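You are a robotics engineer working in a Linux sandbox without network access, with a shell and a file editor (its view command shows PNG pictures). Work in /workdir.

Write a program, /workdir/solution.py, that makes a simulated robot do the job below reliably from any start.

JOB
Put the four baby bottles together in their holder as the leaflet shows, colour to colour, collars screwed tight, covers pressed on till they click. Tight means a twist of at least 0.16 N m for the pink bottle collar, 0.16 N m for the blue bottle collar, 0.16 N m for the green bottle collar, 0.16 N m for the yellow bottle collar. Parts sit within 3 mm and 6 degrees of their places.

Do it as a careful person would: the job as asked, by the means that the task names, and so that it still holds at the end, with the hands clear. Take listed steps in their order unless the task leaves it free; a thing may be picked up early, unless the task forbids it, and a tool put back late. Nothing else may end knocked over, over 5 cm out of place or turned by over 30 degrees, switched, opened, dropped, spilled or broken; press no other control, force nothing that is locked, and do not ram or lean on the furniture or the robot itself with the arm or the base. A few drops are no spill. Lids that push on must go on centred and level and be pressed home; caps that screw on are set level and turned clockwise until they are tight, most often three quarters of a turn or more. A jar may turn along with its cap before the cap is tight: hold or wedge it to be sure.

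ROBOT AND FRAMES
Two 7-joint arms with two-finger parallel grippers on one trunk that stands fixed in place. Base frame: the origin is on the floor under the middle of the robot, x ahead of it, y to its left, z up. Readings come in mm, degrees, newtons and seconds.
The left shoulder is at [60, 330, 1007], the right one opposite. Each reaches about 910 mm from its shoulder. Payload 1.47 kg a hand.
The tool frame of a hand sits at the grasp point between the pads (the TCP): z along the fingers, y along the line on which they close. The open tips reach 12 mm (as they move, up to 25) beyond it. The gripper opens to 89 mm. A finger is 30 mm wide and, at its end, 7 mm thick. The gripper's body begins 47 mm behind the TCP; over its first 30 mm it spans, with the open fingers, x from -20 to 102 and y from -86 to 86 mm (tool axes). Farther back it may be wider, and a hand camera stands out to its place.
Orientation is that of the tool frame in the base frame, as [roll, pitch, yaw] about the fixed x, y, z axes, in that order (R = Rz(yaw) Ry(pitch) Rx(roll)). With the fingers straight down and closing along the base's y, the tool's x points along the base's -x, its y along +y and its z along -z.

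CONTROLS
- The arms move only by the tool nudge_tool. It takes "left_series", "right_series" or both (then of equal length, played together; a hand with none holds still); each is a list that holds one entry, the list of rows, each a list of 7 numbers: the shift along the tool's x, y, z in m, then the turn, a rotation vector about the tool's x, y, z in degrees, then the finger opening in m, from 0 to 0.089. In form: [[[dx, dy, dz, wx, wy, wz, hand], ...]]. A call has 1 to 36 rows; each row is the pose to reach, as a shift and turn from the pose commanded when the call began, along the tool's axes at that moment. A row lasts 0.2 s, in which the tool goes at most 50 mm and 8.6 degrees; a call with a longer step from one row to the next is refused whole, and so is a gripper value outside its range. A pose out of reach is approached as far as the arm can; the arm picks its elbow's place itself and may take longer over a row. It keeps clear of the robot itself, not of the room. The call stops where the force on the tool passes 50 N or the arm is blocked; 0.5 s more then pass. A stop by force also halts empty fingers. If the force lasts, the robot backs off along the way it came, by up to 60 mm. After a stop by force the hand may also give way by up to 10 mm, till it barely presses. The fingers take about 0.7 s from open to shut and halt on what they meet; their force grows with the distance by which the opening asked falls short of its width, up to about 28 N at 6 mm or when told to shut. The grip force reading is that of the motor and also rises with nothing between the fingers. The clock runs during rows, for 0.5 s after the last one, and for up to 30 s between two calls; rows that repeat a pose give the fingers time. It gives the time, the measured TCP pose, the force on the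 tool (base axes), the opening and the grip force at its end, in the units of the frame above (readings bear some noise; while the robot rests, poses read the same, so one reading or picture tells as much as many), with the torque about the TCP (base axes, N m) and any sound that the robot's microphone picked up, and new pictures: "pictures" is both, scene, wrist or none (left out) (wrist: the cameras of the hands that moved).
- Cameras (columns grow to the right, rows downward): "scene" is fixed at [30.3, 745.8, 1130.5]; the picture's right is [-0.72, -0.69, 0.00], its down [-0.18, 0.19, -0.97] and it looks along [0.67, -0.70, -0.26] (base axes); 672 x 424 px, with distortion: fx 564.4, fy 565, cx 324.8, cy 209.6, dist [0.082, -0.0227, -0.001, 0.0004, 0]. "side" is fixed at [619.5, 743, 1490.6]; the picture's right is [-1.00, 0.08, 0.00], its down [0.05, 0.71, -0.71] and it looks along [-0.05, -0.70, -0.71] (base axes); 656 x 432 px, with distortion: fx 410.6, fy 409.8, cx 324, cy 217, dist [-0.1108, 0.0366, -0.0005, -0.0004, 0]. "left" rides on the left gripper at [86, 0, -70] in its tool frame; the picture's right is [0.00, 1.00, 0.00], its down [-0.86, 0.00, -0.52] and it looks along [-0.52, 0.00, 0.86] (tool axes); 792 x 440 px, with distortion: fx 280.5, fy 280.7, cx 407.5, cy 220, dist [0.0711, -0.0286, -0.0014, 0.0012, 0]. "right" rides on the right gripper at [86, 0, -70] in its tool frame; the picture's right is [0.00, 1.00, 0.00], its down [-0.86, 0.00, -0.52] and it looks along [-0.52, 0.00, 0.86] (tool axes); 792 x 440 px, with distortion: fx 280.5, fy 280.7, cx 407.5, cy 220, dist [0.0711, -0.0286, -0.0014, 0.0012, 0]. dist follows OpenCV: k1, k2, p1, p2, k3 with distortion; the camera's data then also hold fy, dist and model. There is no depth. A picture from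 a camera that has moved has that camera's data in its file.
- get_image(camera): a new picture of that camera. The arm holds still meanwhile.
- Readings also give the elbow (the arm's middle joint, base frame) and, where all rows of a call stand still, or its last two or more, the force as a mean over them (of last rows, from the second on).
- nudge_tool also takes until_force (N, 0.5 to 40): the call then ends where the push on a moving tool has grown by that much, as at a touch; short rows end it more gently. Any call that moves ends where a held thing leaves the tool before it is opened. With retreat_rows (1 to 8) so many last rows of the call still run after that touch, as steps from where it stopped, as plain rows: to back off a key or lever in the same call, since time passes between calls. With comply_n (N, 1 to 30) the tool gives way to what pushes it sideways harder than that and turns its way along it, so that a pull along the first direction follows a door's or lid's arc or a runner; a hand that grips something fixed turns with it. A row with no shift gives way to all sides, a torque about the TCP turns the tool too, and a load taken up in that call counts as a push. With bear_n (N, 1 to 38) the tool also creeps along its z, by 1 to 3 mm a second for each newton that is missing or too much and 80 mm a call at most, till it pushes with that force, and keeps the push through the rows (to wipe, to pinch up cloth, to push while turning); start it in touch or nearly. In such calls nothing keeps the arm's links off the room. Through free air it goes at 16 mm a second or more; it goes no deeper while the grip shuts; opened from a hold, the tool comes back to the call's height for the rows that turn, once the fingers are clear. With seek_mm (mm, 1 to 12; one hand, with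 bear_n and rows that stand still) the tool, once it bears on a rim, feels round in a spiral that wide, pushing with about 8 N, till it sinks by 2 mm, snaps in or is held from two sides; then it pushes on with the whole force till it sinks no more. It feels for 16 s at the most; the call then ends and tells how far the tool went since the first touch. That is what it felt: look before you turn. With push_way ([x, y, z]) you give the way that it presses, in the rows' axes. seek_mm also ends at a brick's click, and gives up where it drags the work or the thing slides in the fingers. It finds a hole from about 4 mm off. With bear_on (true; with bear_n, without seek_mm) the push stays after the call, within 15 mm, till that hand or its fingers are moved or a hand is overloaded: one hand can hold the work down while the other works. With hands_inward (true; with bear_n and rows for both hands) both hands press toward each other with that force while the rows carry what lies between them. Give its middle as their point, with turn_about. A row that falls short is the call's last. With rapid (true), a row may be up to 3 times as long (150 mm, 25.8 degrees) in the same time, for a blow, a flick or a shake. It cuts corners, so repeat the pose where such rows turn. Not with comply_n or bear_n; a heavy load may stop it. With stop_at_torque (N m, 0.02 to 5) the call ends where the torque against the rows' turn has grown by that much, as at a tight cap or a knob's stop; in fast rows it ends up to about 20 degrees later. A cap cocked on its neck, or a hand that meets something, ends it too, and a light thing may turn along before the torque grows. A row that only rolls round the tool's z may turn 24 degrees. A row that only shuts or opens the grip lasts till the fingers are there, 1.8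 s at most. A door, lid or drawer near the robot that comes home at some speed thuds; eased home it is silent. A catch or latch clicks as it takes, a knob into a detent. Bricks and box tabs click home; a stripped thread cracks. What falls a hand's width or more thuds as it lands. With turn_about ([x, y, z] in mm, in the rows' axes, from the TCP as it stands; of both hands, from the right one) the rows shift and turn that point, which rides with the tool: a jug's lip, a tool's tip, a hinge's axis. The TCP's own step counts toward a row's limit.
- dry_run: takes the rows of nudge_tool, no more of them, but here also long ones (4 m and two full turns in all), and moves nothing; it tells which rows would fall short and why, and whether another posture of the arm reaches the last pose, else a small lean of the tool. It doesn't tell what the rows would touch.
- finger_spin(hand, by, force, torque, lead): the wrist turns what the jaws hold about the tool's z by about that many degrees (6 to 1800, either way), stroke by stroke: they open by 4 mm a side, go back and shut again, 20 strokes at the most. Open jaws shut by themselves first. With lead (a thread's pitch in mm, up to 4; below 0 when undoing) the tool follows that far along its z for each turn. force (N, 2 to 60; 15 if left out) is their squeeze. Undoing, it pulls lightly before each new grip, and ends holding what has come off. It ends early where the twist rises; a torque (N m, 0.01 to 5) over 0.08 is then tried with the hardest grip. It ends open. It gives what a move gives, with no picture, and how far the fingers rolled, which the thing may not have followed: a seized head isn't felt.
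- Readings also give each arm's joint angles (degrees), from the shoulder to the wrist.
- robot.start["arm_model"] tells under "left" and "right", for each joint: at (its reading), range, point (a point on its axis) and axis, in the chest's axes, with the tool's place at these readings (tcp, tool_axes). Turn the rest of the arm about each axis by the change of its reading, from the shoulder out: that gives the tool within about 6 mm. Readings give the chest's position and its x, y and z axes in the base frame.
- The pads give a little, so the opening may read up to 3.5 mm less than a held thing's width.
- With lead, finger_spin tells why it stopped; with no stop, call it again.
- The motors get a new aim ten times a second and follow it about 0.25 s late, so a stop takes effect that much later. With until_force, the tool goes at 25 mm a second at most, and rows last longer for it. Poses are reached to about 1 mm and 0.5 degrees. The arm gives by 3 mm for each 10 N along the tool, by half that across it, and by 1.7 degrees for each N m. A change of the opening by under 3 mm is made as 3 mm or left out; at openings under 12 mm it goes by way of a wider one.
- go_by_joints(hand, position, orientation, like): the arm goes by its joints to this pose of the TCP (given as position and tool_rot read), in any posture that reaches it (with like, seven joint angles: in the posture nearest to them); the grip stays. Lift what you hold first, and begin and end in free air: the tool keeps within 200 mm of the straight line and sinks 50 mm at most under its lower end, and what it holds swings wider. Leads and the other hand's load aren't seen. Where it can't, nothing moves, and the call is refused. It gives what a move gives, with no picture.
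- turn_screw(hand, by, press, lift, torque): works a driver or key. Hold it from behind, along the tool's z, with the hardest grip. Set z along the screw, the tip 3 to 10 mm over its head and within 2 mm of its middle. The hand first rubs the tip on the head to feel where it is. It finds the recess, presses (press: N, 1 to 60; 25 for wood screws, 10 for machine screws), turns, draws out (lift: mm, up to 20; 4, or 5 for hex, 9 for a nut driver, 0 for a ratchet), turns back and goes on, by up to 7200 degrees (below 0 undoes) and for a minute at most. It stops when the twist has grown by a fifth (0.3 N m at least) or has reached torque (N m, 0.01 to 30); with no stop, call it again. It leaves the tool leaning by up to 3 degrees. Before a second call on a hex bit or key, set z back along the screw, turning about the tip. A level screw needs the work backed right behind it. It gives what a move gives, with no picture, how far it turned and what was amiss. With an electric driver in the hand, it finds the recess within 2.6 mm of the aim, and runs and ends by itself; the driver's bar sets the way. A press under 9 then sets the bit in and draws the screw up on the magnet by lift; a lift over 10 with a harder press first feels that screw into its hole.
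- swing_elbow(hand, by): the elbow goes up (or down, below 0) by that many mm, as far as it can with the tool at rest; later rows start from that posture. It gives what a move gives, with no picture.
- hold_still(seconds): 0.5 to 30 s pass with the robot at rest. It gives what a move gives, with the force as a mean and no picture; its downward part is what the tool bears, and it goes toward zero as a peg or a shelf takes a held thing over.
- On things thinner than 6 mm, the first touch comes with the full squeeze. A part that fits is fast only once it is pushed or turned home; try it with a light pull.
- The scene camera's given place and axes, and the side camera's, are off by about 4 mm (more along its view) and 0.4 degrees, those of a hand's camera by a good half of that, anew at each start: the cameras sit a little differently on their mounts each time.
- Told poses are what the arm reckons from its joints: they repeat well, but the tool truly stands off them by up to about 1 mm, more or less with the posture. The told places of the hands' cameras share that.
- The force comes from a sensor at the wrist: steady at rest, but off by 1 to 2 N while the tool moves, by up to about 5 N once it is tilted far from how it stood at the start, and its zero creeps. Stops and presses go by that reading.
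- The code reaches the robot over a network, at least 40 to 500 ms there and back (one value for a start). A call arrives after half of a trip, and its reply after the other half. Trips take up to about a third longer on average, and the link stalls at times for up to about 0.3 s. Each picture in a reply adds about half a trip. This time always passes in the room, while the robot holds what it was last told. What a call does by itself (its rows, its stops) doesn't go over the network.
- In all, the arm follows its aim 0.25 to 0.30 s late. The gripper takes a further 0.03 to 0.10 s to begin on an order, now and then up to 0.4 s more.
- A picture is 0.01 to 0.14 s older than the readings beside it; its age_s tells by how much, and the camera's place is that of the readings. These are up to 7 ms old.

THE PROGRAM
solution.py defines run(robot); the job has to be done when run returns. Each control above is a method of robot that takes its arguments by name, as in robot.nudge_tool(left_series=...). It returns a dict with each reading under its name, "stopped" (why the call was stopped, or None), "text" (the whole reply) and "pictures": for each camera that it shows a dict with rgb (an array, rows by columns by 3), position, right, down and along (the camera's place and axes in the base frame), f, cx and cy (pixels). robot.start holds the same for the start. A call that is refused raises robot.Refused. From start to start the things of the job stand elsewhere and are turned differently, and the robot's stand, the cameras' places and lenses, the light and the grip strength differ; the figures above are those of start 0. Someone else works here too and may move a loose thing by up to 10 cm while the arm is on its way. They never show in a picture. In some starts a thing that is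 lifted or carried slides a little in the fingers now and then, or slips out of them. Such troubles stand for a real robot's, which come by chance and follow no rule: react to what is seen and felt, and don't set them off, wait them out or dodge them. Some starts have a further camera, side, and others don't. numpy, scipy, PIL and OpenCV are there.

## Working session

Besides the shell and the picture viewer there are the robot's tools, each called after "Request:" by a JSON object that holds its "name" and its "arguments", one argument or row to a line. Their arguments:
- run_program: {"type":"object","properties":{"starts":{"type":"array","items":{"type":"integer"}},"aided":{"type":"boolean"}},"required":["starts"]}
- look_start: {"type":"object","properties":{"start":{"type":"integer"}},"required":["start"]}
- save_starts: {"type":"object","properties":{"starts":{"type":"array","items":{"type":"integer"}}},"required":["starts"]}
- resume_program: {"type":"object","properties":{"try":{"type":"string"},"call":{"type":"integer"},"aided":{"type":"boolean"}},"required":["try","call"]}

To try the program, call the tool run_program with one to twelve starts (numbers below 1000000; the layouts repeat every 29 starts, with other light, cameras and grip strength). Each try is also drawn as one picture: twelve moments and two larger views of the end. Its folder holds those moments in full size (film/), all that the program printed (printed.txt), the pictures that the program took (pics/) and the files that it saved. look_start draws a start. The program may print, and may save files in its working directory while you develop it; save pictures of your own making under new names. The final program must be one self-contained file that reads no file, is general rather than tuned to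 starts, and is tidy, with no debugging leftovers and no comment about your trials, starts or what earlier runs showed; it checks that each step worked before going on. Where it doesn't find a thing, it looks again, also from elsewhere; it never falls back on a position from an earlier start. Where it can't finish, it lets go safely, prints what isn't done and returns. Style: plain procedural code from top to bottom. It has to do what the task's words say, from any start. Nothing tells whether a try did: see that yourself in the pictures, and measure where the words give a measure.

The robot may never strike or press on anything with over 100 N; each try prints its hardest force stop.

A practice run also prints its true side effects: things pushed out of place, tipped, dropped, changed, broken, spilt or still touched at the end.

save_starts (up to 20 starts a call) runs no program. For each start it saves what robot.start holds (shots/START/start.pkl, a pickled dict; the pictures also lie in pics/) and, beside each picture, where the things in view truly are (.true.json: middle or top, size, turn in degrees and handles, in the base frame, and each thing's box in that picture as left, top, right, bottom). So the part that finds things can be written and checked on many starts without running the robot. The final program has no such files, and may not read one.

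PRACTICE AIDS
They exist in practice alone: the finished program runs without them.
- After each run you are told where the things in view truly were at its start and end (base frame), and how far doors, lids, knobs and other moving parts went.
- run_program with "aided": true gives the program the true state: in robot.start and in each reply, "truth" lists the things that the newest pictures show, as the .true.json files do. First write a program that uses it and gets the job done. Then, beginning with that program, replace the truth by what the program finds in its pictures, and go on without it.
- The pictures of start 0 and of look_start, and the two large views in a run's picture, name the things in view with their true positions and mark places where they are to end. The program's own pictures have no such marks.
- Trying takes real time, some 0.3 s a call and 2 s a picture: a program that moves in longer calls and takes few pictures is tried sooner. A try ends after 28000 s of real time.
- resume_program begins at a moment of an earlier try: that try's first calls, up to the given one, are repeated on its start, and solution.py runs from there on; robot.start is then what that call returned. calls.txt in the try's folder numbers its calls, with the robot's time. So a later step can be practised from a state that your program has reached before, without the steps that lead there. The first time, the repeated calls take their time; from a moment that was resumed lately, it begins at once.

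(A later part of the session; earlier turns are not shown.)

```bash
cd /workdir; mkdir -p tmp; cat > tmp/ov.py <<'E'
import pickle, json, cv2, numpy as np, os
for s in range(20):
    d=pickle.load(open(f'shots/{s}/start.pkl','rb'))
    print(s,list(d['pictures']),d['left_position'],d['right_position'],d['chest position'], {c:(p['rgb'].shape,p['f']) for c,p in d['pictures'].items()})
    th={}
    for c in d['pictures']:
        for t in json.load(open(f'shots/{s}/pics/000_{c}.true.json'))['things']:
            th[(t['name'],tuple(t['centre']))]=t
    print('   ',[(k[0].replace('baby ','').replace('bottle ',''),[int(x) for x in k[1]]) for k in sorted(th)])
    print('   ',set((t['name'].split()[-1],tuple(t['size']),tuple(t['foot_top_z'])) for t in th.values()))
E
python3 tmp/ov.py
```

```text
0 ['scene', 'right', 'left', 'side'] [472.1, 250.4, 1013.3] [433.6, -160.3, 996.6] [-0.0, -0.0, 1007.1] {'scene': ((424, 672, 3), 564.4), 'right': ((440, 792, 3), 280.5), 'left': ((440, 792, 3), 280.5), 'side': ((432, 656, 3), 410.6)}
    [('blue bottle', [621, 414, 789]), ('blue collar', [568, 218, 752]), ('blue teat cover', [558, -98, 762]), ('teat', [630, 80, 760]), ('teat', [646, 198, 760]), ('teat', [650, 15, 760]), ('teat', [666, 138, 760]), ('green bottle', [626, 323, 789]), ('pink bottle', [748, 324, 789]), ('pink collar', [548, 73, 752]), ('pink teat cover', [647, -97, 762]), ('vent tube', [721, -119, 784]), ('vent tube', [728, -185, 784]), ('vent tube', [787, -112, 784]), ('vent tube', [794, -178, 784]), ('yellow bottle', [728, 417, 789])]
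    {('tube', (34.0, 34.0, 67.0), (751.0, 818.0)), ('bottle', (52.0, 52.0, 98.0), (740.0, 838.0)), ('teat', (34.0, 34.0, 40.0), (740.0, 780.0)), ('cover', (49.0, 49.0, 45.0), (740.0, 785.0)), ('collar', (48.0, 48.0, 24.0), (740.0, 764.0))}
1 ['scene', 'right', 'left', 'side'] [389.0, 251.2, 1076.2] [439.7, -144.0, 1043.3] [0.1, 0.1, 1007.0] {'scene': ((424, 672, 3), 539.4), 'right': ((440, 792, 3), 280.5), 'left': ((440, 792, 3), 280.5), 'side': ((432, 656, 3), 386.4)}
    [('blue bottle', [616, 396, 789]), ('blue collar', [589, 213, 752]), ('blue teat cover', [570, -122, 762]), ('teat', [647, -11, 760]), ('teat', [669, 132, 760]), ('teat', [671, 76, 760]), ('teat', [682, 226, 760]), ('green bottle', [569, 299, 789]), ('pink bottle', [685, 295, 789]), ('pink collar', [568, 69, 752]), ('pink teat cover', [650, -88, 762]), ('vent tube', [740, -223, 784]), ('vent tube', [768, -163, 784]), ('vent tube', [800, -251, 784]), ('vent tube', [828, -191, 784]), ('yellow bottle', [722, 404, 789])]
    {('tube', (34.0, 34.0, 67.0), (751.0, 818.0)), ('bottle', (52.0, 52.0, 98.0), (740.0, 838.0)), ('teat', (34.0, 34.0, 40.0), (740.0, 780.0)), ('cover', (49.0, 49.0, 45.0), (740.0, 785.0)), ('collar', (48.0, 48.0, 24.0), (740.0, 764.0))}
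2 ['scene', 'right', 'left', 'side'] [455.4, 257.0, 1053.7] [434.3, -159.2, 1028.2] [0.2, 0.0, 1006.9] {'scene': ((424, 672, 3), 564.4), 'right': ((440, 792, 3), 280.5), 'left': ((440, 792, 3), 280.5), 'side': ((432, 656, 3), 534.1)}
    [('blue bottle', [600, 412, 789]), ('blue collar', [565, 215, 752]), ('blue teat cover', [564, -99, 762]), ('teat', [636, 196, 760]), ('teat', [637, 260, 760]), ('teat', [648, 45, 760]), ('teat', [676, -66, 760]), ('green bottle', [566, 325, 789]), ('pink bottle', [709, 316, 789]), ('pink collar', [553, 69, 752]), ('pink teat cover', [645, -129, 762]), ('vent tube', [717, -166, 784]), ('vent tube', [729, -231, 784]), ('vent tube', [781, -154, 784]), ('vent tube', [794, -218, 784]), ('yellow bottle', [696, 397, 789])]
    {('tube', (34.0, 34.0, 67.0), (751.0, 818.0)), ('bottle', (52.0, 52.0, 98.0), (740.0, 838.0)), ('teat', (34.0, 34.0, 40.0), (740.0, 780.0)), ('cover', (49.0, 49.0, 45.0), (740.0, 785.0)), ('collar', (48.0, 48.0, 24.0), (740.0, 764.0))}
3 ['scene', 'right', 'left', 'side'] [461.4, 270.7, 1001.8] [444.6, -128.5, 1030.8] [-0.1, 0.0, 1007.0] {'scene': ((424, 672, 3), 541.3), 'right': ((440, 792, 3), 280.5), 'left': ((440, 792, 3), 280.5), 'side': ((432, 656, 3), 403.5)}
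    [('blue bottle', [562, 420, 789]), ('blue collar', [567, 248, 752]), ('blue teat cover', [567, -131, 762]), ('teat', [644, 227, 760]), ('teat', [657, 47, 760]), ('teat', [666, -24, 760]), ('teat', [678, 153, 760]), ('green bottle', [626, 321, 789]), ('pink bottle', [719, 319, 789]), ('pink collar', [571, 60, 752]), ('pink teat cover', [647, -108, 762]), ('vent tube', [724, -135, 784]), ('vent tube', [727, -201, 784]), ('vent tube', [790, -132, 784]), ('vent tube', [793, -198, 784]), ('yellow bottle', [671, 428, 789])]
    {('tube', (34.0, 34.0, 67.0), (751.0, 818.0)), ('bottle', (52.0, 52.0, 98.0), (740.0, 838.0)), ('teat', (34.0, 34.0, 40.0), (740.0, 780.0)), ('cover', (49.0, 49.0, 45.0), (740.0, 785.0)), ('collar', (48.0, 48.0, 24.0), (740.0, 764.0))}
4 ['scene', 'right', 'left', 'side'] [402.0, 228.8, 1054.9] [436.5, -154.6, 1053.4] [0.2, -0.1, 1006.9] {'scene': ((424, 672, 3), 564.4), 'right': ((440, 792, 3), 280.5), 'left': ((440, 792, 3), 280.5), 'side': ((432, 656, 3), 534.1)}
    [('blue bottle', [625, 408, 789]), ('blue collar', [548, 212, 752]), ('blue teat cover', [563, -122, 762]), ('teat', [649, 248, 760]), ('teat', [650, -8, 760]), ('teat', [655, 71, 760]), ('teat', [679, 173, 760]), ('green bottle', [635, 319, 789]), ('pink bottle', [732, 299, 789]), ('pink collar', [588, 70, 752]), ('pink teat cover', [656, -116, 762]), ('vent tube', [734, -153, 784]), ('vent tube', [751, -216, 784]), ('vent tube', [798, -135, 784]), ('vent tube', [815, -199, 784]), ('yellow bottle', [768, 401, 789])]
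    {('tube', (34.0, 34.0, 67.0), (751.0, 818.0)), ('bottle', (52.0, 52.0, 98.0), (740.0, 838.0)), ('teat', (34.0, 34.0, 40.0), (740.0, 780.0)), ('cover', (49.0, 49.0, 45.0), (740.0, 785.0)), ('collar', (48.0, 48.0, 24.0), (740.0, 764.0))}
5 ['scene', 'right', 'left', 'side'] [429.7, 171.3, 1043.7] [440.6, -142.5, 1065.5] [0.0, 0.1, 1007.0] {'scene': ((424, 672, 3), 547.0), 'right': ((440, 792, 3), 280.5), 'left': ((440, 792, 3), 280.5), 'side': ((432, 656, 3), 423.2)}
    [('blue bottle', [554, 418, 789]), ('blue collar', [582, 234, 752]), ('blue teat cover', [557, -101, 762]), ('teat', [668, 206, 760]), ('teat', [669, -20, 760]), ('teat', [669, 53, 760]), ('teat', [679, 122, 760]), ('green bottle', [598, 312, 789]), ('pink bottle', [711, 291, 789]), ('pink collar', [568, 77, 752]), ('pink teat cover', [662, -95, 762]), ('vent tube', [739, -174, 784]), ('vent tube', [769, -233, 784]), ('vent tube', [798, -144, 784]), ('vent tube', [828, -203, 784]), ('yellow bottle', [639, 418, 789])]
    {('tube', (34.0, 34.0, 67.0), (751.0, 818.0)), ('bottle', (52.0, 52.0, 98.0), (740.0, 838.0)), ('teat', (34.0, 34.0, 40.0), (740.0, 780.0)), ('cover', (49.0, 49.0, 45.0), (740.0, 785.0)), ('collar', (48.0, 48.0, 24.0), (740.0, 764.0))}
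6 ['scene', 'right', 'left', 'side'] [397.9, 235.0, 1062.9] [365.7, -139.4, 1078.5] [-0.0, 0.1, 1007.1] {'scene': ((424, 672, 3), 564.4), 'right': ((440, 792, 3), 280.5), 'left': ((440, 792, 3), 280.5), 'side': ((432, 656, 3), 440.1)}
    [('blue bottle', [610, 397, 789]), ('blue collar', [579, 212, 752]), ('blue teat cover', [569, -130, 762]), ('teat', [642, -52, 760]), ('teat', [652, 129, 760]), ('teat', [659, 271, 760]), ('teat', [666, 45, 760]), ('green bottle', [568, 291, 789]), ('pink bottle', [732, 291, 789]), ('pink collar', [568, 55, 752]), ('pink teat cover', [640, -126, 762]), ('vent tube', [721, -188, 784]), ('vent tube', [760, -134, 784]), ('vent tube', [775, -226, 784]), ('vent tube', [813, -172, 784]), ('yellow bottle', [705, 391, 789])]
    {('tube', (34.0, 34.0, 67.0), (751.0, 818.0)), ('bottle', (52.0, 52.0, 98.0), (740.0, 838.0)), ('teat', (34.0, 34.0, 40.0), (740.0, 780.0)), ('cover', (49.0, 49.0, 45.0), (740.0, 785.0)), ('collar', (48.0, 48.0, 24.0), (740.0, 764.0))}
7 ['scene', 'right', 'left', 'side'] [414.4, 206.3, 1085.8] [454.8, -209.6, 1013.4] [0.1, -0.1, 1007.1] {'scene': ((424, 672, 3), 545.6), 'right': ((440, 792, 3), 280.5), 'left': ((440, 792, 3), 280.5), 'side': ((432, 656, 3), 534.1)}
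    [('blue bottle', [552, 396, 789]), ('blue collar', [553, 212, 752]), ('blue teat cover', [564, -116, 762]), ('teat', [669, 121, 760]), ('teat', [674, 46, 760]), ('teat', [678, -18, 760]), ('teat', [682, 207, 760]), ('green bottle', [556, 302, 789]), ('pink bottle', [730, 298, 789]), ('pink collar', [561, 65, 752]), ('pink teat cover', [644, -130, 762]), ('vent tube', [726, -139, 784]), ('vent tube', [729, -205, 784]), ('vent tube', [792, -136, 784]), ('vent tube', [795, -202, 784]), ('yellow bottle', [691, 393, 789])]
    {('tube', (34.0, 34.0, 67.0), (751.0, 818.0)), ('bottle', (52.0, 52.0, 98.0), (740.0, 838.0)), ('teat', (34.0, 34.0, 40.0), (740.0, 780.0)), ('cover', (49.0, 49.0, 45.0), (740.0, 785.0)), ('collar', (48.0, 48.0, 24.0), (740.0, 764.0))}
8 ['scene', 'right', 'left', 'side'] [477.8, 238.6, 985.8] [444.1, -130.6, 1010.4] [0.0, -0.1, 1007.0] {'scene': ((424, 672, 3), 509.0), 'right': ((440, 792, 3), 280.5), 'left': ((440, 792, 3), 280.5), 'side': ((432, 656, 3), 534.1)}
    [('blue bottle', [582, 424, 789]), ('blue collar', [543, 240, 752]), ('blue teat cover', [555, -110, 762]), ('teat', [636, 58, 760]), ('teat', [645, -10, 760]), ('teat', [663, 137, 760]), ('teat', [664, 198, 760]), ('green bottle', [566, 339, 789]), ('pink bottle', [685, 294, 789]), ('pink collar', [565, 75, 752]), ('pink teat cover', [647, -82, 762]), ('vent tube', [738, -176, 784]), ('vent tube', [751, -241, 784]), ('vent tube', [803, -163, 784]), ('vent tube', [816, -228, 784]), ('yellow bottle', [760, 374, 789])]
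    {('tube', (34.0, 34.0, 67.0), (751.0, 818.0)), ('bottle', (52.0, 52.0, 98.0), (740.0, 838.0)), ('teat', (34.0, 34.0, 40.0), (740.0, 780.0)), ('cover', (49.0, 49.0, 45.0), (740.0, 785.0)), ('collar', (48.0, 48.0, 24.0), (740.0, 764.0))}
9 ['scene', 'right', 'left', 'side'] [422.3, 189.3, 1008.8] [460.5, -655.2, 1087.6] [-0.1, -0.1, 1007.0] {'scene': ((424, 672, 3), 564.4), 'right': ((440, 792, 3), 280.5), 'left': ((440, 792, 3), 280.5), 'side': ((432, 656, 3), 465.4)}
    [('blue bottle', [607, 395, 789]), ('blue collar', [583, 247, 752]), ('blue teat cover', [594, -111, 762]), ('teat', [637, 142, 760]), ('teat', [645, 196, 760]), ('teat', [656, 62, 760]), ('teat', [676, -12, 760]), ('green bottle', [662, 300, 789]), ('pink bottle', [739, 292, 789]), ('pink collar', [551, 78, 752]), ('pink teat cover', [705, -88, 762]), ('vent tube', [724, -226, 784]), ('vent tube', [746, -164, 784]), ('vent tube', [787, -248, 784]), ('vent tube', [809, -186, 784]), ('yellow bottle', [690, 425, 789])]
    {('tube', (34.0, 34.0, 67.0), (751.0, 818.0)), ('bottle', (52.0, 52.0, 98.0), (740.0, 838.0)), ('teat', (34.0, 34.0, 40.0), (740.0, 780.0)), ('cover', (49.0, 49.0, 45.0), (740.0, 785.0)), ('collar', (48.0, 48.0, 24.0), (740.0, 764.0))}
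10 ['scene', 'right', 'left', 'side'] [476.4, 241.7, 990.5] [443.4, -131.2, 985.8] [0.3, 0.1, 1007.1] {'scene': ((424, 672, 3), 543.2), 'right': ((440, 792, 3), 280.5), 'left': ((440, 792, 3), 280.5), 'side': ((432, 656, 3), 381.6)}
    [('blue bottle', [564, 413, 789]), ('blue collar', [558, 234, 752]), ('blue teat cover', [551, -100, 762]), ('teat', [621, 69, 760]), ('teat', [636, 208, 760]), ('teat', [652, -6, 760]), ('teat', [652, 136, 760]), ('green bottle', [612, 330, 789]), ('pink bottle', [710, 293, 789]), ('pink collar', [554, 60, 752]), ('pink teat cover', [639, -117, 762]), ('vent tube', [722, -197, 784]), ('vent tube', [734, -132, 784]), ('vent tube', [787, -209, 784]), ('vent tube', [799, -144, 784]), ('yellow bottle', [723, 410, 789])]
    {('tube', (34.0, 34.0, 67.0), (751.0, 818.0)), ('bottle', (52.0, 52.0, 98.0), (740.0, 838.0)), ('teat', (34.0, 34.0, 40.0), (740.0, 780.0)), ('cover', (49.0, 49.0, 45.0), (740.0, 785.0)), ('collar', (48.0, 48.0, 24.0), (740.0, 764.0))}
11 ['scene', 'right', 'left', 'side'] [405.6, 222.7, 1055.1] [429.9, -169.2, 1012.0] [-0.1, -0.3, 1007.2] {'scene': ((424, 672, 3), 564.4), 'right': ((440, 792, 3), 280.5), 'left': ((440, 792, 3), 280.5), 'side': ((432, 656, 3), 534.1)}
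    [('blue bottle', [628, 416, 789]), ('blue collar', [564, 216, 752]), ('blue teat cover', [565, -118, 762]), ('teat', [618, -14, 760]), ('teat', [656, 124, 760]), ('teat', [668, 48, 760]), ('teat', [672, 226, 760]), ('green bottle', [551, 290, 789]), ('pink bottle', [719, 315, 789]), ('pink collar', [571, 60, 752]), ('pink teat cover', [648, -114, 762]), ('vent tube', [725, -168, 784]), ('vent tube', [728, -234, 784]), ('vent tube', [791, -165, 784]), ('vent tube', [793, -231, 784]), ('yellow bottle', [812, 422, 789])]
    {('tube', (34.0, 34.0, 67.0), (751.0, 818.0)), ('bottle', (52.0, 52.0, 98.0), (740.0, 838.0)), ('teat', (34.0, 34.0, 40.0), (740.0, 780.0)), ('cover', (49.0, 49.0, 45.0), (740.0, 785.0)), ('collar', (48.0, 48.0, 24.0), (740.0, 764.0))}
12 ['scene', 'right', 'left', 'side'] [426.3, 179.5, 1069.6] [436.9, -152.9, 1066.5] [0.2, 0.1, 1007.0] {'scene': ((424, 672, 3), 564.4), 'right': ((440, 792, 3), 280.5), 'left': ((440, 792, 3), 280.5), 'side': ((432, 656, 3), 451.6)}
    [('blue bottle', [631, 402, 789]), ('blue collar', [588, 226, 752]), ('blue teat cover', [583, -131, 762]), ('teat', [648, -18, 760]), ('teat', [648, 49, 760]), ('teat', [656, 264, 760]), ('teat', [670, 187, 760]), ('green bottle', [552, 299, 789]), ('pink bottle', [731, 302, 789]), ('pink collar', [575, 66, 752]), ('pink teat cover', [686, -87, 762]), ('vent tube', [731, -231, 784]), ('vent tube', [732, -165, 784]), ('vent tube', [797, -232, 784]), ('vent tube', [798, -166, 784]), ('yellow bottle', [745, 420, 789])]
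    {('tube', (34.0, 34.0, 67.0), (751.0, 818.0)), ('bottle', (52.0, 52.0, 98.0), (740.0, 838.0)), ('teat', (34.0, 34.0, 40.0), (740.0, 780.0)), ('cover', (49.0, 49.0, 45.0), (740.0, 785.0)), ('collar', (48.0, 48.0, 24.0), (740.0, 764.0))}
13 ['scene', 'right', 'left', 'side'] [556.2, 300.1, 1016.6] [439.9, -145.8, 1058.5] [0.1, 0.1, 1007.2] {'scene': ((424, 672, 3), 564.4), 'right': ((440, 792, 3), 280.5), 'left': ((440, 792, 3), 280.5), 'side': ((432, 656, 3), 429.0)}
    [('blue bottle', [622, 403, 789]), ('blue collar', [557, 212, 752]), ('blue teat cover', [566, -129, 762]), ('teat', [661, 11, 760]), ('teat', [663, 191, 760]), ('teat', [665, 71, 760]), ('teat', [677, 291, 760]), ('green bottle', [606, 303, 789]), ('pink bottle', [766, 303, 789]), ('pink collar', [578, 69, 752]), ('pink teat cover', [675, -79, 762]), ('vent tube', [749, -151, 784]), ('vent tube', [765, -215, 784]), ('vent tube', [813, -135, 784]), ('vent tube', [829, -199, 784]), ('yellow bottle', [762, 418, 789])]
    {('tube', (34.0, 34.0, 67.0), (751.0, 818.0)), ('bottle', (52.0, 52.0, 98.0), (740.0, 838.0)), ('teat', (34.0, 34.0, 40.0), (740.0, 780.0)), ('cover', (49.0, 49.0, 45.0), (740.0, 785.0)), ('collar', (48.0, 48.0, 24.0), (740.0, 764.0))}
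14 ['scene', 'right', 'left', 'side'] [362.3, 148.1, 1086.6] [467.1, -647.0, 985.3] [-0.2, -0.2, 1007.0] {'scene': ((424, 672, 3), 564.4), 'right': ((440, 792, 3), 280.5), 'left': ((440, 792, 3), 280.5), 'side': ((432, 656, 3), 534.1)}
    [('blue bottle', [546, 410, 789]), ('blue collar', [566, 216, 752]), ('blue teat cover', [560, -104, 762]), ('teat', [631, 263, 760]), ('teat', [679, 194, 760]), ('teat', [680, 100, 760]), ('teat', [715, -93, 760]), ('green bottle', [627, 325, 789]), ('pink bottle', [765, 330, 789]), ('pink collar', [586, 66, 752]), ('pink teat cover', [641, -104, 762]), ('vent tube', [720, -167, 784]), ('vent tube', [731, -232, 784]), ('vent tube', [785, -157, 784]), ('vent tube', [796, -222, 784]), ('yellow bottle', [691, 406, 789])]
    {('tube', (34.0, 34.0, 67.0), (751.0, 818.0)), ('bottle', (52.0, 52.0, 98.0), (740.0, 838.0)), ('teat', (34.0, 34.0, 40.0), (740.0, 780.0)), ('cover', (49.0, 49.0, 45.0), (740.0, 785.0)), ('collar', (48.0, 48.0, 24.0), (740.0, 764.0))}
15 ['scene', 'right', 'left', 'side'] [423.9, 185.1, 1009.0] [444.3, -129.3, 1051.1] [0.1, 0.0, 1007.0] {'scene': ((424, 672, 3), 564.4), 'right': ((440, 792, 3), 280.5), 'left': ((440, 792, 3), 280.5), 'side': ((432, 656, 3), 415.2)}
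    [('blue bottle', [602, 401, 789]), ('blue collar', [571, 236, 752]), ('blue teat cover', [645, -122, 762]), ('teat', [653, 43, 760]), ('teat', [656, 147, 760]), ('teat', [666, 226, 760]), ('teat', [667, -23, 760]), ('green bottle', [620, 322, 789]), ('pink bottle', [711, 309, 789]), ('pink collar', [583, 71, 752]), ('pink teat cover', [725, -97, 762]), ('vent tube', [738, -230, 784]), ('vent tube', [753, -166, 784]), ('vent tube', [803, -245, 784]), ('vent tube', [817, -180, 784]), ('yellow bottle', [809, 392, 789])]
    {('tube', (34.0, 34.0, 67.0), (751.0, 818.0)), ('bottle', (52.0, 52.0, 98.0), (740.0, 838.0)), ('teat', (34.0, 34.0, 40.0), (740.0, 780.0)), ('cover', (49.0, 49.0, 45.0), (740.0, 785.0)), ('collar', (48.0, 48.0, 24.0), (740.0, 764.0))}
16 ['scene', 'right', 'left', 'side'] [422.7, 189.7, 1042.1] [468.3, -154.5, 1011.2] [0.1, -0.0, 1007.1] {'scene': ((424, 672, 3), 564.4), 'right': ((440, 792, 3), 280.5), 'left': ((440, 792, 3), 280.5), 'side': ((432, 656, 3), 397.6)}
    [('blue bottle', [588, 395, 789]), ('blue collar', [559, 226, 752]), ('blue teat cover', [547, -102, 762]), ('teat', [631, -9, 760]), ('teat', [649, 200, 760]), ('teat', [668, 66, 760]), ('teat', [678, 132, 760]), ('green bottle', [592, 321, 789]), ('pink bottle', [741, 323, 789]), ('pink collar', [565, 73, 752]), ('pink teat cover', [642, -84, 762]), ('vent tube', [714, -204, 784]), ('vent tube', [719, -138, 784]), ('vent tube', [780, -208, 784]), ('vent tube', [785, -143, 784]), ('yellow bottle', [701, 416, 789])]
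    {('tube', (34.0, 34.0, 67.0), (751.0, 818.0)), ('bottle', (52.0, 52.0, 98.0), (740.0, 838.0)), ('teat', (34.0, 34.0, 40.0), (740.0, 780.0)), ('cover', (49.0, 49.0, 45.0), (740.0, 785.0)), ('collar', (48.0, 48.0, 24.0), (740.0, 764.0))}
17 ['scene', 'right', 'left', 'side'] [442.6, 238.4, 1012.2] [375.5, -577.0, 1090.3] [-0.2, 0.1, 1007.0] {'scene': ((424, 672, 3), 564.4), 'right': ((440, 792, 3), 280.5), 'left': ((440, 792, 3), 280.5), 'side': ((432, 656, 3), 435.8)}
    [('blue bottle', [613, 423, 789]), ('blue collar', [571, 235, 752]), ('blue teat cover', [565, -124, 762]), ('teat', [635, 62, 760]), ('teat', [643, -6, 760]), ('teat', [646, 221, 760]), ('teat', [679, 146, 760]), ('green bottle', [586, 338, 789]), ('pink bottle', [721, 321, 789]), ('pink collar', [572, 70, 752]), ('pink teat cover', [656, -127, 762]), ('vent tube', [752, -197, 784]), ('vent tube', [790, -144, 784]), ('vent tube', [805, -236, 784]), ('vent tube', [844, -182, 784]), ('yellow bottle', [697, 396, 789])]
    {('tube', (34.0, 34.0, 67.0), (751.0, 818.0)), ('bottle', (52.0, 52.0, 98.0), (740.0, 838.0)), ('teat', (34.0, 34.0, 40.0), (740.0, 780.0)), ('cover', (49.0, 49.0, 45.0), (740.0, 785.0)), ('collar', (48.0, 48.0, 24.0), (740.0, 764.0))}
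18 ['scene', 'right', 'left', 'side'] [385.5, 255.9, 1090.0] [380.6, -570.1, 1061.0] [0.0, -0.1, 1007.2] {'scene': ((424, 672, 3), 564.4), 'right': ((440, 792, 3), 280.5), 'left': ((440, 792, 3), 280.5), 'side': ((432, 656, 3), 534.1)}
    [('blue bottle', [577, 406, 789]), ('blue collar', [588, 220, 752]), ('blue teat cover', [553, -133, 762]), ('teat', [648, 123, 760]), ('teat', [656, 252, 760]), ('teat', [660, -10, 760]), ('teat', [666, 183, 760]), ('green bottle', [566, 296, 789]), ('pink bottle', [739, 291, 789]), ('pink collar', [576, 70, 752]), ('pink teat cover', [652, -120, 762]), ('vent tube', [739, -142, 784]), ('vent tube', [753, -206, 784]), ('vent tube', [803, -127, 784]), ('vent tube', [818, -191, 784]), ('yellow bottle', [780, 408, 789])]
    {('tube', (34.0, 34.0, 67.0), (751.0, 818.0)), ('bottle', (52.0, 52.0, 98.0), (740.0, 838.0)), ('teat', (34.0, 34.0, 40.0), (740.0, 780.0)), ('cover', (49.0, 49.0, 45.0), (740.0, 785.0)), ('collar', (48.0, 48.0, 24.0), (740.0, 764.0))}
19 ['scene', 'right', 'left', 'side'] [401.1, 230.7, 1064.9] [434.1, -161.5, 1047.5] [0.1, -0.2, 1007.1] {'scene': ((424, 672, 3), 564.4), 'right': ((440, 792, 3), 280.5), 'left': ((440, 792, 3), 280.5), 'side': ((432, 656, 3), 414.7)}
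    [('blue bottle', [550, 423, 789]), ('blue collar', [561, 226, 752]), ('blue teat cover', [571, -91, 762]), ('teat', [620, 52, 760]), ('teat', [675, 165, 760]), ('teat', [676, 253, 760]), ('teat', [680, 73, 760]), ('green bottle', [583, 338, 789]), ('pink bottle', [740, 291, 789]), ('pink collar', [559, 54, 752]), ('pink teat cover', [644, -100, 762]), ('vent tube', [747, -171, 784]), ('vent tube', [774, -231, 784]), ('vent tube', [807, -143, 784]), ('vent tube', [834, -203, 784]), ('yellow bottle', [680, 374, 789])]
    {('tube', (34.0, 34.0, 67.0), (751.0, 818.0)), ('bottle', (52.0, 52.0, 98.0), (740.0, 838.0)), ('teat', (34.0, 34.0, 40.0), (740.0, 780.0)), ('cover', (49.0, 49.0, 45.0), (740.0, 785.0)), ('collar', (48.0, 48.0, 24.0), (740.0, 764.0))}
```

```bash
cd /workdir; cat > tmp/m.py <<'E'
import cv2, numpy as np
a=cv2.imread('shots/0/pics/000_scene.png')
cv2.imwrite('tmp/a.png',cv2.resize(a[80:400,40:480],None,fx=3.5,fy=3.5,interpolation=cv2.INTER_CUBIC))
ims=[cv2.imread(f'shots/{s}/pics/000_left.png') for s in range(1,9)]
cv2.imwrite('tmp/b.png',np.vstack([np.hstack(ims[i:i+2]) for i in range(0,8,2)]))
E
python3 tmp/m.py
```

```text
(no output)
```

View /workdir/tmp/a.png

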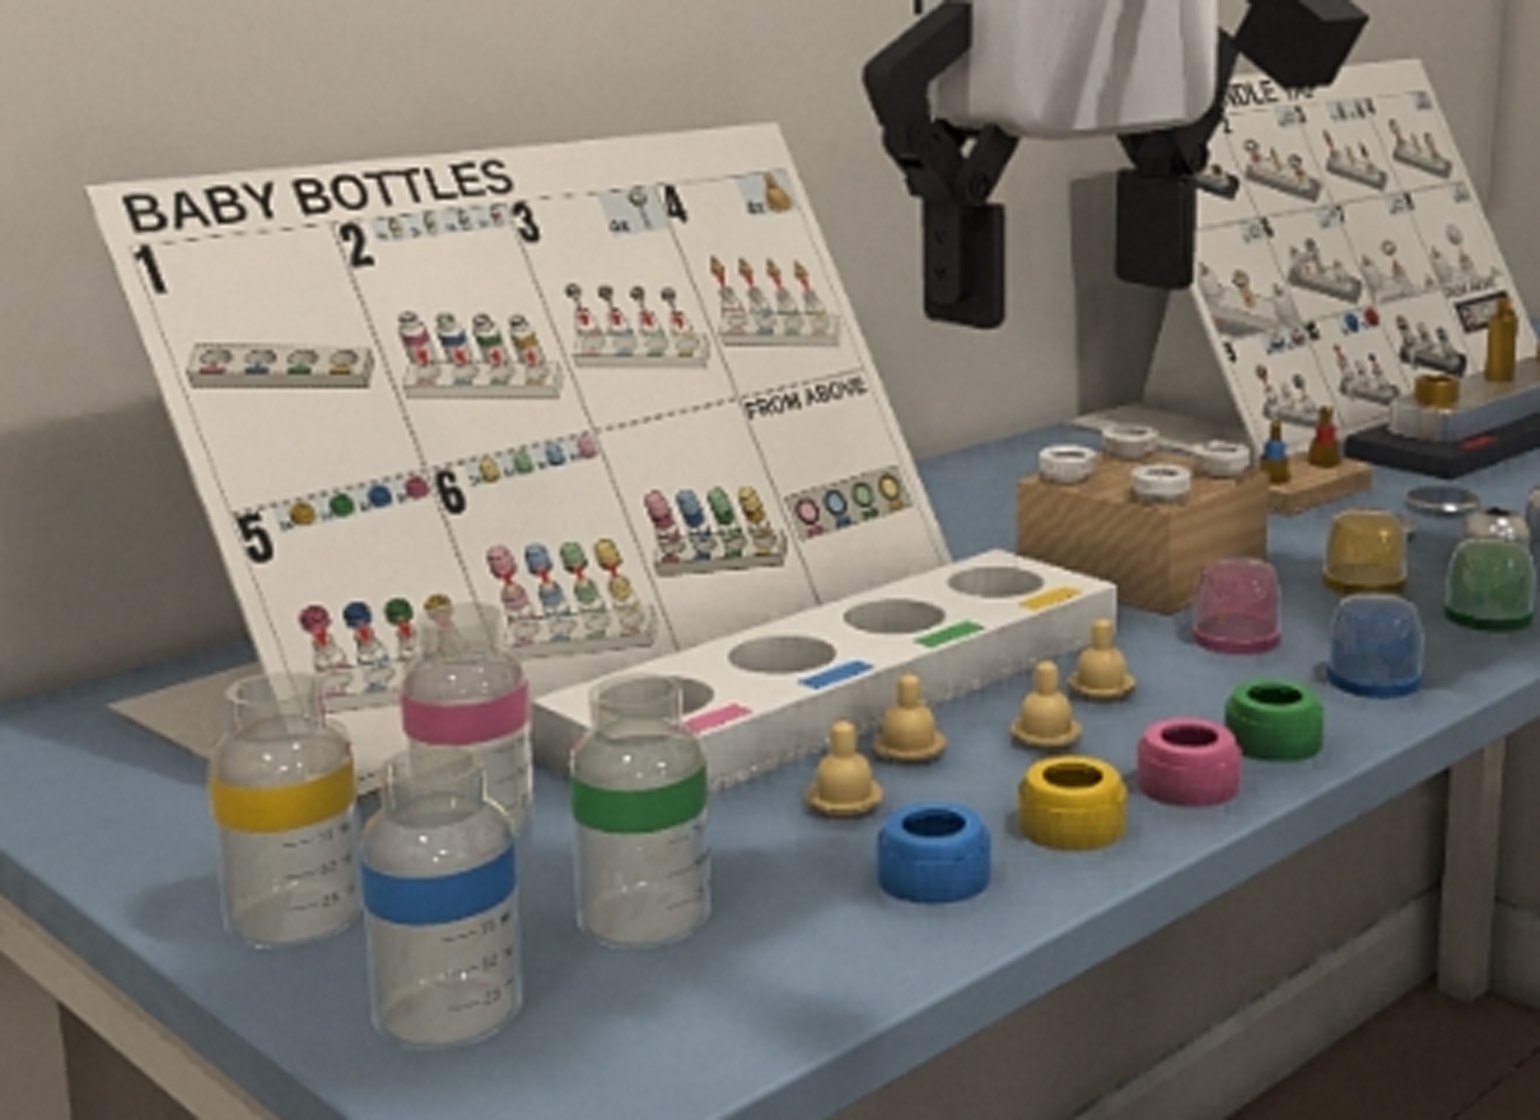

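View /workdir/tmp/b.png

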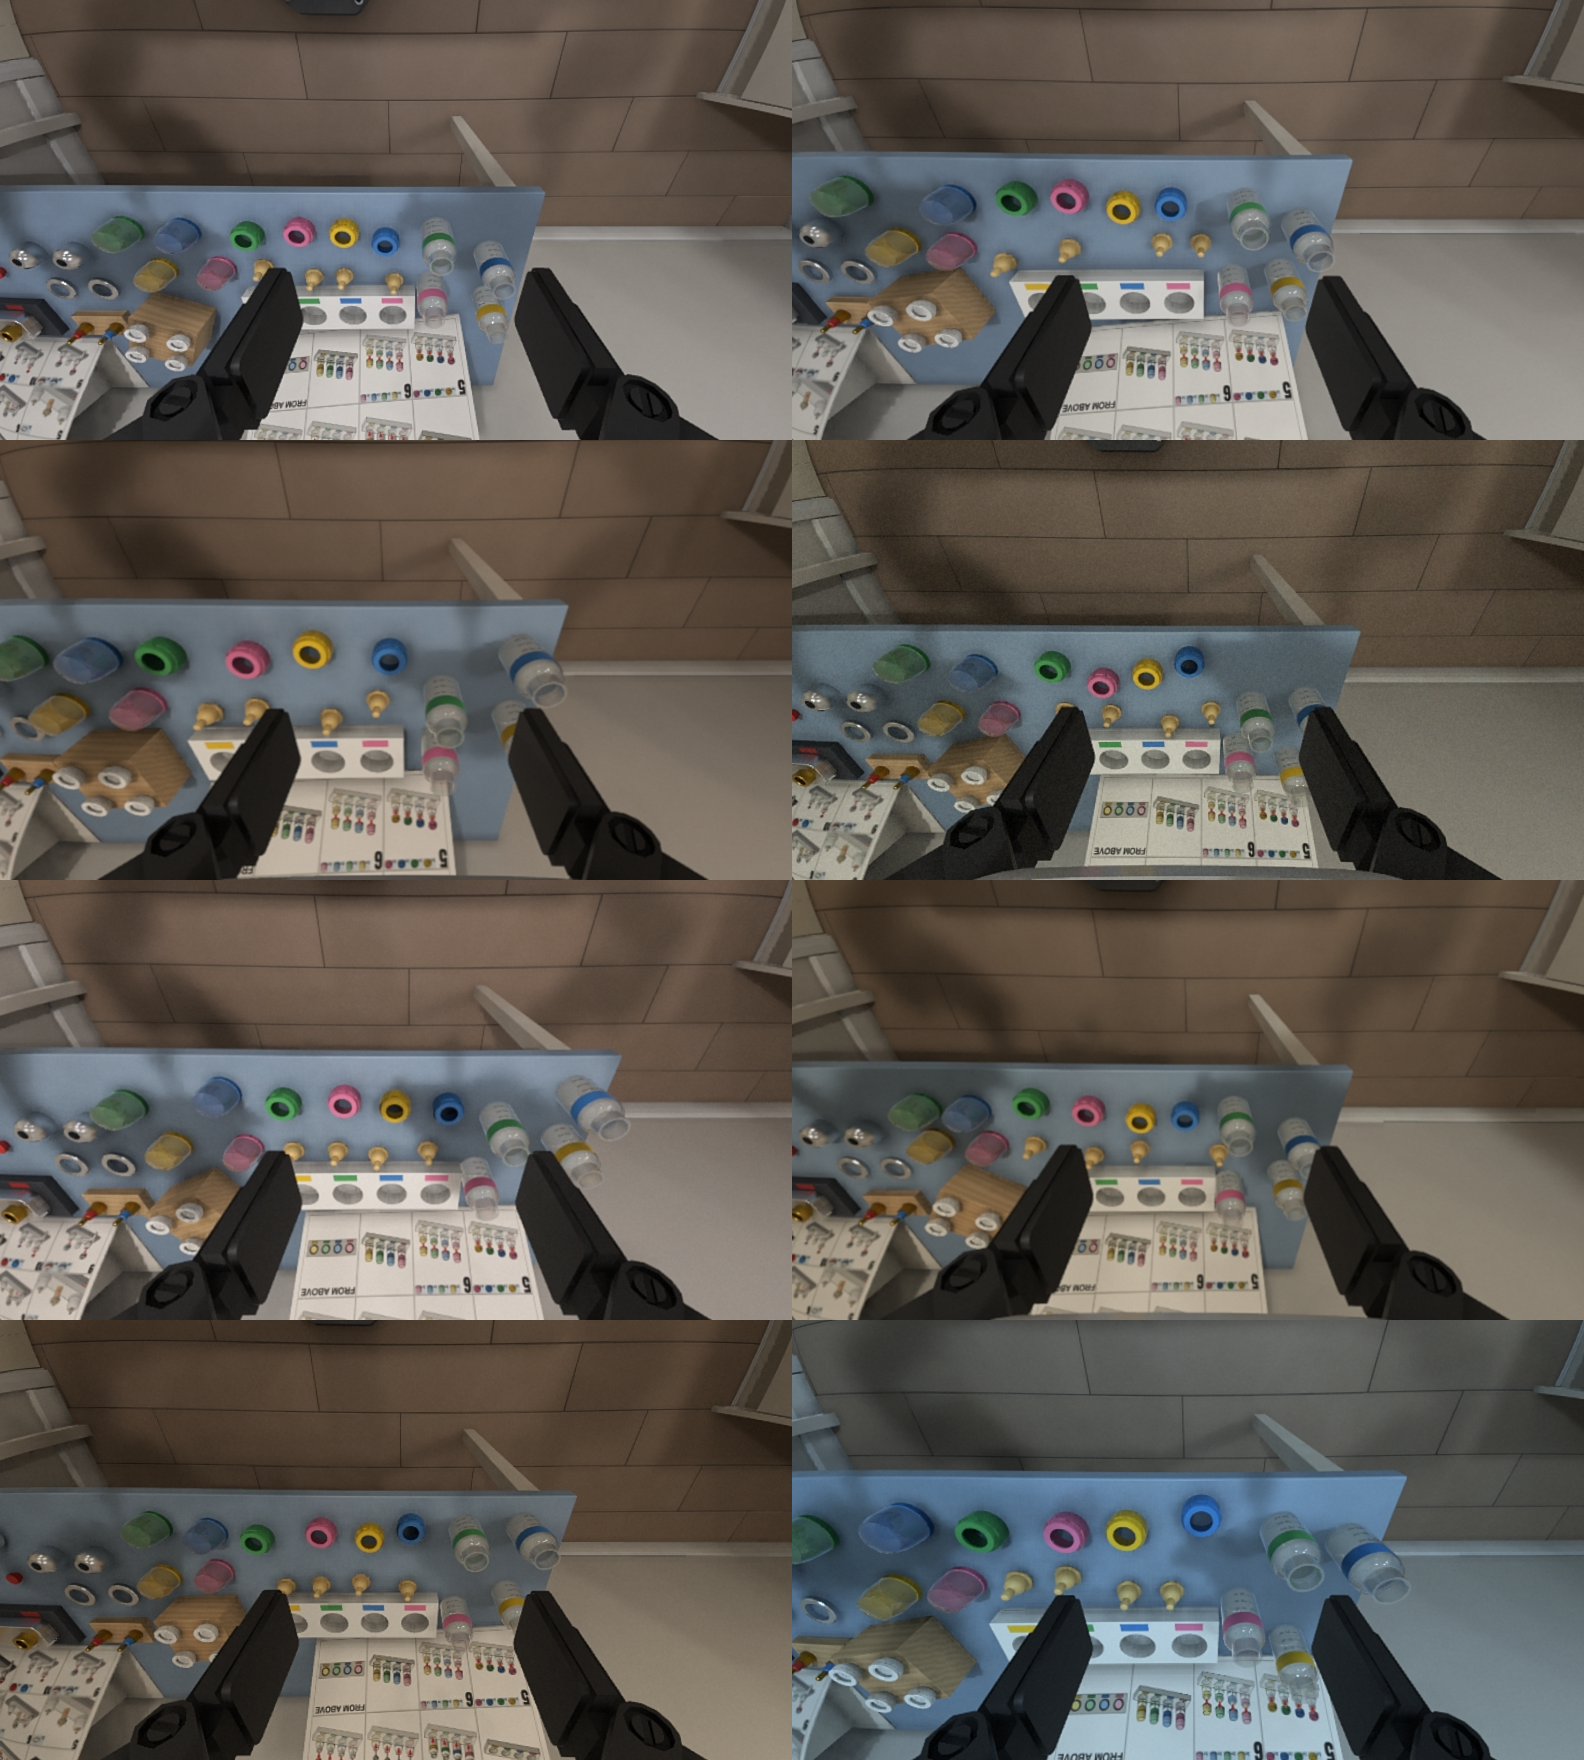

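```bash
cd /workdir; cat > tmp/base.py <<'E'
import pickle
import numpy as np
import cv2
from scipy.spatial.transform import Rotation as Rot

S = {}
SH = {'left': np.array([60., 330., 1007.]), 'right': np.array([60., -330., 1007.])}

def init(robot):
    S['robot'] = robot; S['r'] = robot.start; S['n'] = 0
    S['cmd'] = {h: pose(h) for h in SH}
    S['open'] = {h: robot.start[h + '_finger_gap'] for h in SH}

def pose(h):
    r = S['r']
    return np.array(r[h + '_position'], float), Rot.from_euler('xyz', r[h + '_tool_rot'], degrees=True).as_matrix()

def ori(yaw=0., lean=0.):
    return Rot.from_euler('z', yaw, degrees=True).as_matrix() @ Rot.from_euler('y', -lean, degrees=True).as_matrix() @ np.diag([-1., 1., -1.])

def rows_to(h, way, step=40., turn=8.):
    p0, R0 = S['cmd'][h]
    p, R, rows = p0, R0, []
    g = S['open'][h]
    for q, Q, g2 in way:
        q = p if q is None else np.array(q, float); Q = R if Q is None else Q
        g = g if g2 is None else g2
        w = Rot.from_matrix(R.T @ Q).as_rotvec()
        n = max(1, int(np.ceil(max(np.linalg.norm(q - p) / step, np.degrees(np.linalg.norm(w)) / turn))))
        for i in range(1, n + 1):
            pi = p + (q - p) * i / n; Ri = R @ Rot.from_rotvec(w * i / n).as_matrix()
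            rows.append((pi, Ri, g))
        p, R = q, Q
    return rows

def send(h, rows, **kw):
    p0, R0 = S['cmd'][h]
    ser = [[*map(float, R0.T @ (p - p0) / 1000), *map(float, Rot.from_matrix(R0.T @ R).as_rotvec(degrees=True)), float(g) / 1000] for p, R, g in rows]
    r = S['robot'].nudge_tool(**{h + '_series': [ser]}, **kw)
    S['r'] = r
    S['open'][h] = rows[-1][2]
    S['cmd'][h] = rows[-1][:2]
    if r['stopped'] or any(k in kw for k in ('bear_n', 'comply_n')) or np.linalg.norm(pose(h)[0] - rows[-1][0]) > 6:
        S['cmd'][h] = pose(h)
    return r

def go(h, p=None, R=None, g=None, step=40., turn=8., **kw):
    rows = rows_to(h, [(p, R, g)], step, turn)
    while len(rows) > 36:
        send(h, rows[:36]); rows = rows[36:]
    return send(h, rows, **kw)

def show(h, tag=''):
    r = S['r']
    print(tag, 't', r['time_s'], h, r[h + '_position'], r[h + '_tool_rot'], 'F', r[h + '_ft_force'], 'T', r[h + '_ft_torque'], 'gap', r[h + '_finger_gap'], r[h + '_grip_force'], 'J', r[h + '_joint angles'], 'stop', r['stopped'])
    extra = [l for l in r['text'].split('\n') if not l.startswith(('time_s', 'left_', 'right_', 'chest'))]
    if extra: print('     ', extra)

def keep(name):
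    pickle.dump(S['r'], open(name + '.pkl', 'wb'))
E
cat > tmp/e1.py <<'E'

def run(robot):
    init(robot)
    print([k for k in robot.start])
    print(robot.start.get('truth'))
    h = 'left'
    r = go(h, [680, 130, 980], ori(0, 35), pictures='wrist'); show(h); print(r['text']); print(r.get('truth'))
    go(h, [730, 200, 960], ori(0, 30), pictures='wrist'); show(h)
    go(h, [730, 60, 960], ori(0, 30), pictures='wrist'); show(h)
    go(h, [700, 120, 900], ori(0, 10), pictures='wrist'); show(h); print(S['r'].get('truth'))
    go(h, [700, 120, 830], ori(0, 10), pictures='wrist'); show(h); print(S['r'].get('truth'))
    go(h, [640, 140, 815], ori(0, 10), pictures='wrist'); show(h); print(S['r'].get('truth'))
    go(h, [550, 140, 800], ori(0, 10), pictures='wrist'); show(h); print(S['r'].get('truth'))
    go(h, [550, 140, 900], ori(0, 10))
    go(h, [626, 323, 900], ori(0, 0))
    go(h, [626, 323, 875], ori(0, 0), pictures='wrist'); show(h)
    go(h, [560, 323, 875], ori(0, 30), pictures='wrist'); show(h)
    go(h, [500, 323, 1000], ori(0, 0))
    h = 'right'
    go(h, [700, -150, 900], ori(15, 15), pictures='wrist'); show(h); print(S['r'].get('truth'))
    go(h, [720, -119, 850], ori(15, 20), pictures='wrist'); show(h)
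    go(h, [560, -100, 820], ori(15, 10), pictures='wrist'); show(h); print(S['r'].get('truth'))
    go(h, [560, -100, 900], ori(15, 10))
    go(h, [740, 10, 900], ori(25, 0), pictures='both'); show(h)
    for k in range(3):
        go(h, pictures='none'); show(h)
E
cat tmp/base.py tmp/e1.py > solution.py
```

```text
(no output)
```

Request:
{"name": "run_program", "arguments": {
  "starts": [0],
  "aided": true
}}

```text
start 0: the program ran to its end; ended at 32 s after 20 calls; force stops 0; side effects: none; picture: runs/004_start0/film.png
truly, at the start (base frame, mm): pink baby bottle middle [748.0, 324.0, 789.0], turned -68.0 degrees; vent tube middle [721.0, -119.0, 784.0], turned -84.0 degrees; bottle teat middle [646.0, 198.0, 760.0], turned -98.0 degrees; blue baby bottle middle [621.0, 414.0, 789.0], turned -89.0 degrees; vent tube middle [728.0, -185.0, 784.0], turned -84.0 degrees; bottle teat middle [666.0, 138.0, 760.0], turned -83.0 degrees; green baby bottle middle [626.0, 323.0, 789.0], turned -74.0 degrees; vent tube middle [787.0, -112.0, 784.0], turned -84.0 degrees; bottle teat middle [630.0, 80.0, 760.0], turned -104.0 degrees; yellow baby bottle middle [728.0, 417.0, 789.0], turned -89.0 degrees; vent tube middle [794.0, -178.0, 784.0], turned -84.0 degrees; bottle teat middle [650.0, 15.0, 760.0], turned -108.0 degrees; pink bottle collar middle [548.0, 73.0, 752.0], turned -96.0 degrees; pink teat cover middle [647.0, -97.0, 762.0], turned -97.0 degrees; blue bottle collar middle [568.0, 218.0, 752.0], turned -117.0 degrees; blue teat cover middle [558.0, -98.0, 762.0], turned -83.0 degrees
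truly, at the end (base frame, mm): pink baby bottle middle [748.0, 324.0, 789.0], turned -68.0 degrees; vent tube middle [721.0, -119.0, 784.0], turned -84.0 degrees; bottle teat middle [646.0, 198.0, 760.0], turned -98.0 degrees; blue baby bottle middle [621.0, 414.0, 789.0], turned -89.0 degrees; vent tube middle [728.0, -185.0, 784.0], turned -84.0 degrees; bottle teat middle [666.0, 138.0, 760.0], turned -83.0 degrees; green baby bottle middle [626.0, 323.0, 789.0], turned -74.0 degrees; vent tube middle [787.0, -112.0, 784.0], turned -84.0 degrees; bottle teat middle [630.0, 80.0, 760.0], turned -104.0 degrees; yellow baby bottle middle [728.0, 417.0, 789.0], turned -89.0 degrees; vent tube middle [794.0, -178.0, 784.0], turned -84.0 degrees; bottle teat middle [650.0, 15.0, 760.0], turned -108.0 degrees; pink bottle collar middle [548.0, 73.0, 752.0], turned -96.0 degrees; pink teat cover middle [647.0, -97.0, 762.0], turned -97.0 degrees; blue bottle collar middle [568.0, 218.0, 752.0], turned -117.0 degrees; blue teat cover middle [558.0, -98.0, 762.0], turned -83.0 degrees
size': [52.0, 52.0, 98.0], 'yaw': -74.0, 'tilt': 0, 'foot_top_z': [740.0, 838.0]}, {'name': 'vent tube', 'centre': [787.0, -112.0, 784.0], 'size': [34.0, 34.0, 67.0], 'yaw': -84.0, 'tilt': 0, 'foot_top_z': [751.0, 818.0]}, {'name': 'bottle teat', 'centre': [630.0, 80.0, 760.0], 'size': [34.0, 34.0, 40.0], 'yaw': -104.0, 'tilt': 0, 'foot_top_z': [740.0, 780.0]}, {'name': 'yellow baby bottle', 'centre': [728.0, 417.0, 789.0], 'size': [52.0, 52.0, 98.0], 'yaw': -89.0, 'tilt': 0, 'foot_top_z': [740.0, 838.0]}, {'name': 'vent tube', 'centre': [794.0, -178.0, 784.0], 'size': [34.0, 34.0, 67.0], 'yaw': -84.0, 'tilt': 0, 'foot_top_z': [751.0, 818.0]}, {'name': 'bottle teat', 'centre': [650.0, 15.0, 760.0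], 'size': [34.0, 34.0, 40.0], 'yaw': -108.0, 'tilt': 0, 'foot_top_z': [740.0, 780.0]}, {'name': 'pink bottle collar', 'centre': [548.0, 73.0, 752.0], 'size': [48.0, 48.0, 24.0], 'yaw': -96.0, 'tilt': 0, 'foot_top_z': [740.0, 764.0]}, {'name': 'pink teat cover', 'centre': [647.0, -97.0, 762.0], 'size': [49.0, 49.0, 45.0], 'yaw': -97.0, 'tilt': 0, 'foot_top_z': [740.0, 785.0]}, {'name': 'blue bottle collar', 'centre': [568.0, 218.0, 752.0], 'size': [48.0, 48.0, 24.0], 'yaw': -117.0, 'tilt': 0, 'foot_top_z': [740.0, 764.0]}, {'name': 'blue teat cover', 'centre': [558.0, -98.0, 762.0], 'size': [49.0, 49.0, 45.0], 'yaw': -83.0, 'tilt': 0, 'foot_top_z': [740.0, 785.0]}]
 t 29.3 right [704.7, -12.4, 900.2] [-179.6, 2.1, -157.2] F [-0.3, 0.0, 0.1] T [0.0, -0.05, 0.01] gap 88.8 0.0 J [23.3, 65.4, 12.7, 27.4, -12.1, 85.7, -173.7] stop None
      ['right hand out of reach, approached as far as the arm can: row 5 (row 5: joint 7 at its end (1 is at the shoulder); short by 7.0 mm and 0.0 degrees)', "right joints allow a turn about the tool's z of: [360.0, 0.0]"]
 t 30.3 right [704.5, -12.5, 899.8] [-179.6, 2.0, -157.2] F [-0.3, -0.1, 0.1] T [0.01, -0.04, 0.0] gap 88.8 0.1 J [23.3, 65.4, 12.7, 27.5, -12.1, 85.7, -173.7] stop None
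      ["right joints allow a turn about the tool's z of: [360.0, 0.0]"]
 t 31.2 right [704.6, -12.5, 899.9] [-179.6, 2.0, -157.2] F [-0.2, -0.1, 0.1] T [0.02, -0.04, 0.01] gap 88.8 0.0 J [23.3, 65.4, 12.7, 27.5, -12.1, 85.7, -173.7] stop None
      ["right joints allow a turn about the tool's z of: [360.0, 0.0]"]
 t 32.1 right [704.6, -12.5, 899.9] [-179.6, 2.0, -157.2] F [-0.4, -0.1, 0.2] T [0.01, -0.05, 0.01] gap 88.8 0.1 J [23.3, 65.4, 12.7, 27.5, -12.1, 85.7, -173.7] stop None
      ["right joints allow a turn about the tool's z of: [360.0, 0.0]"]
```

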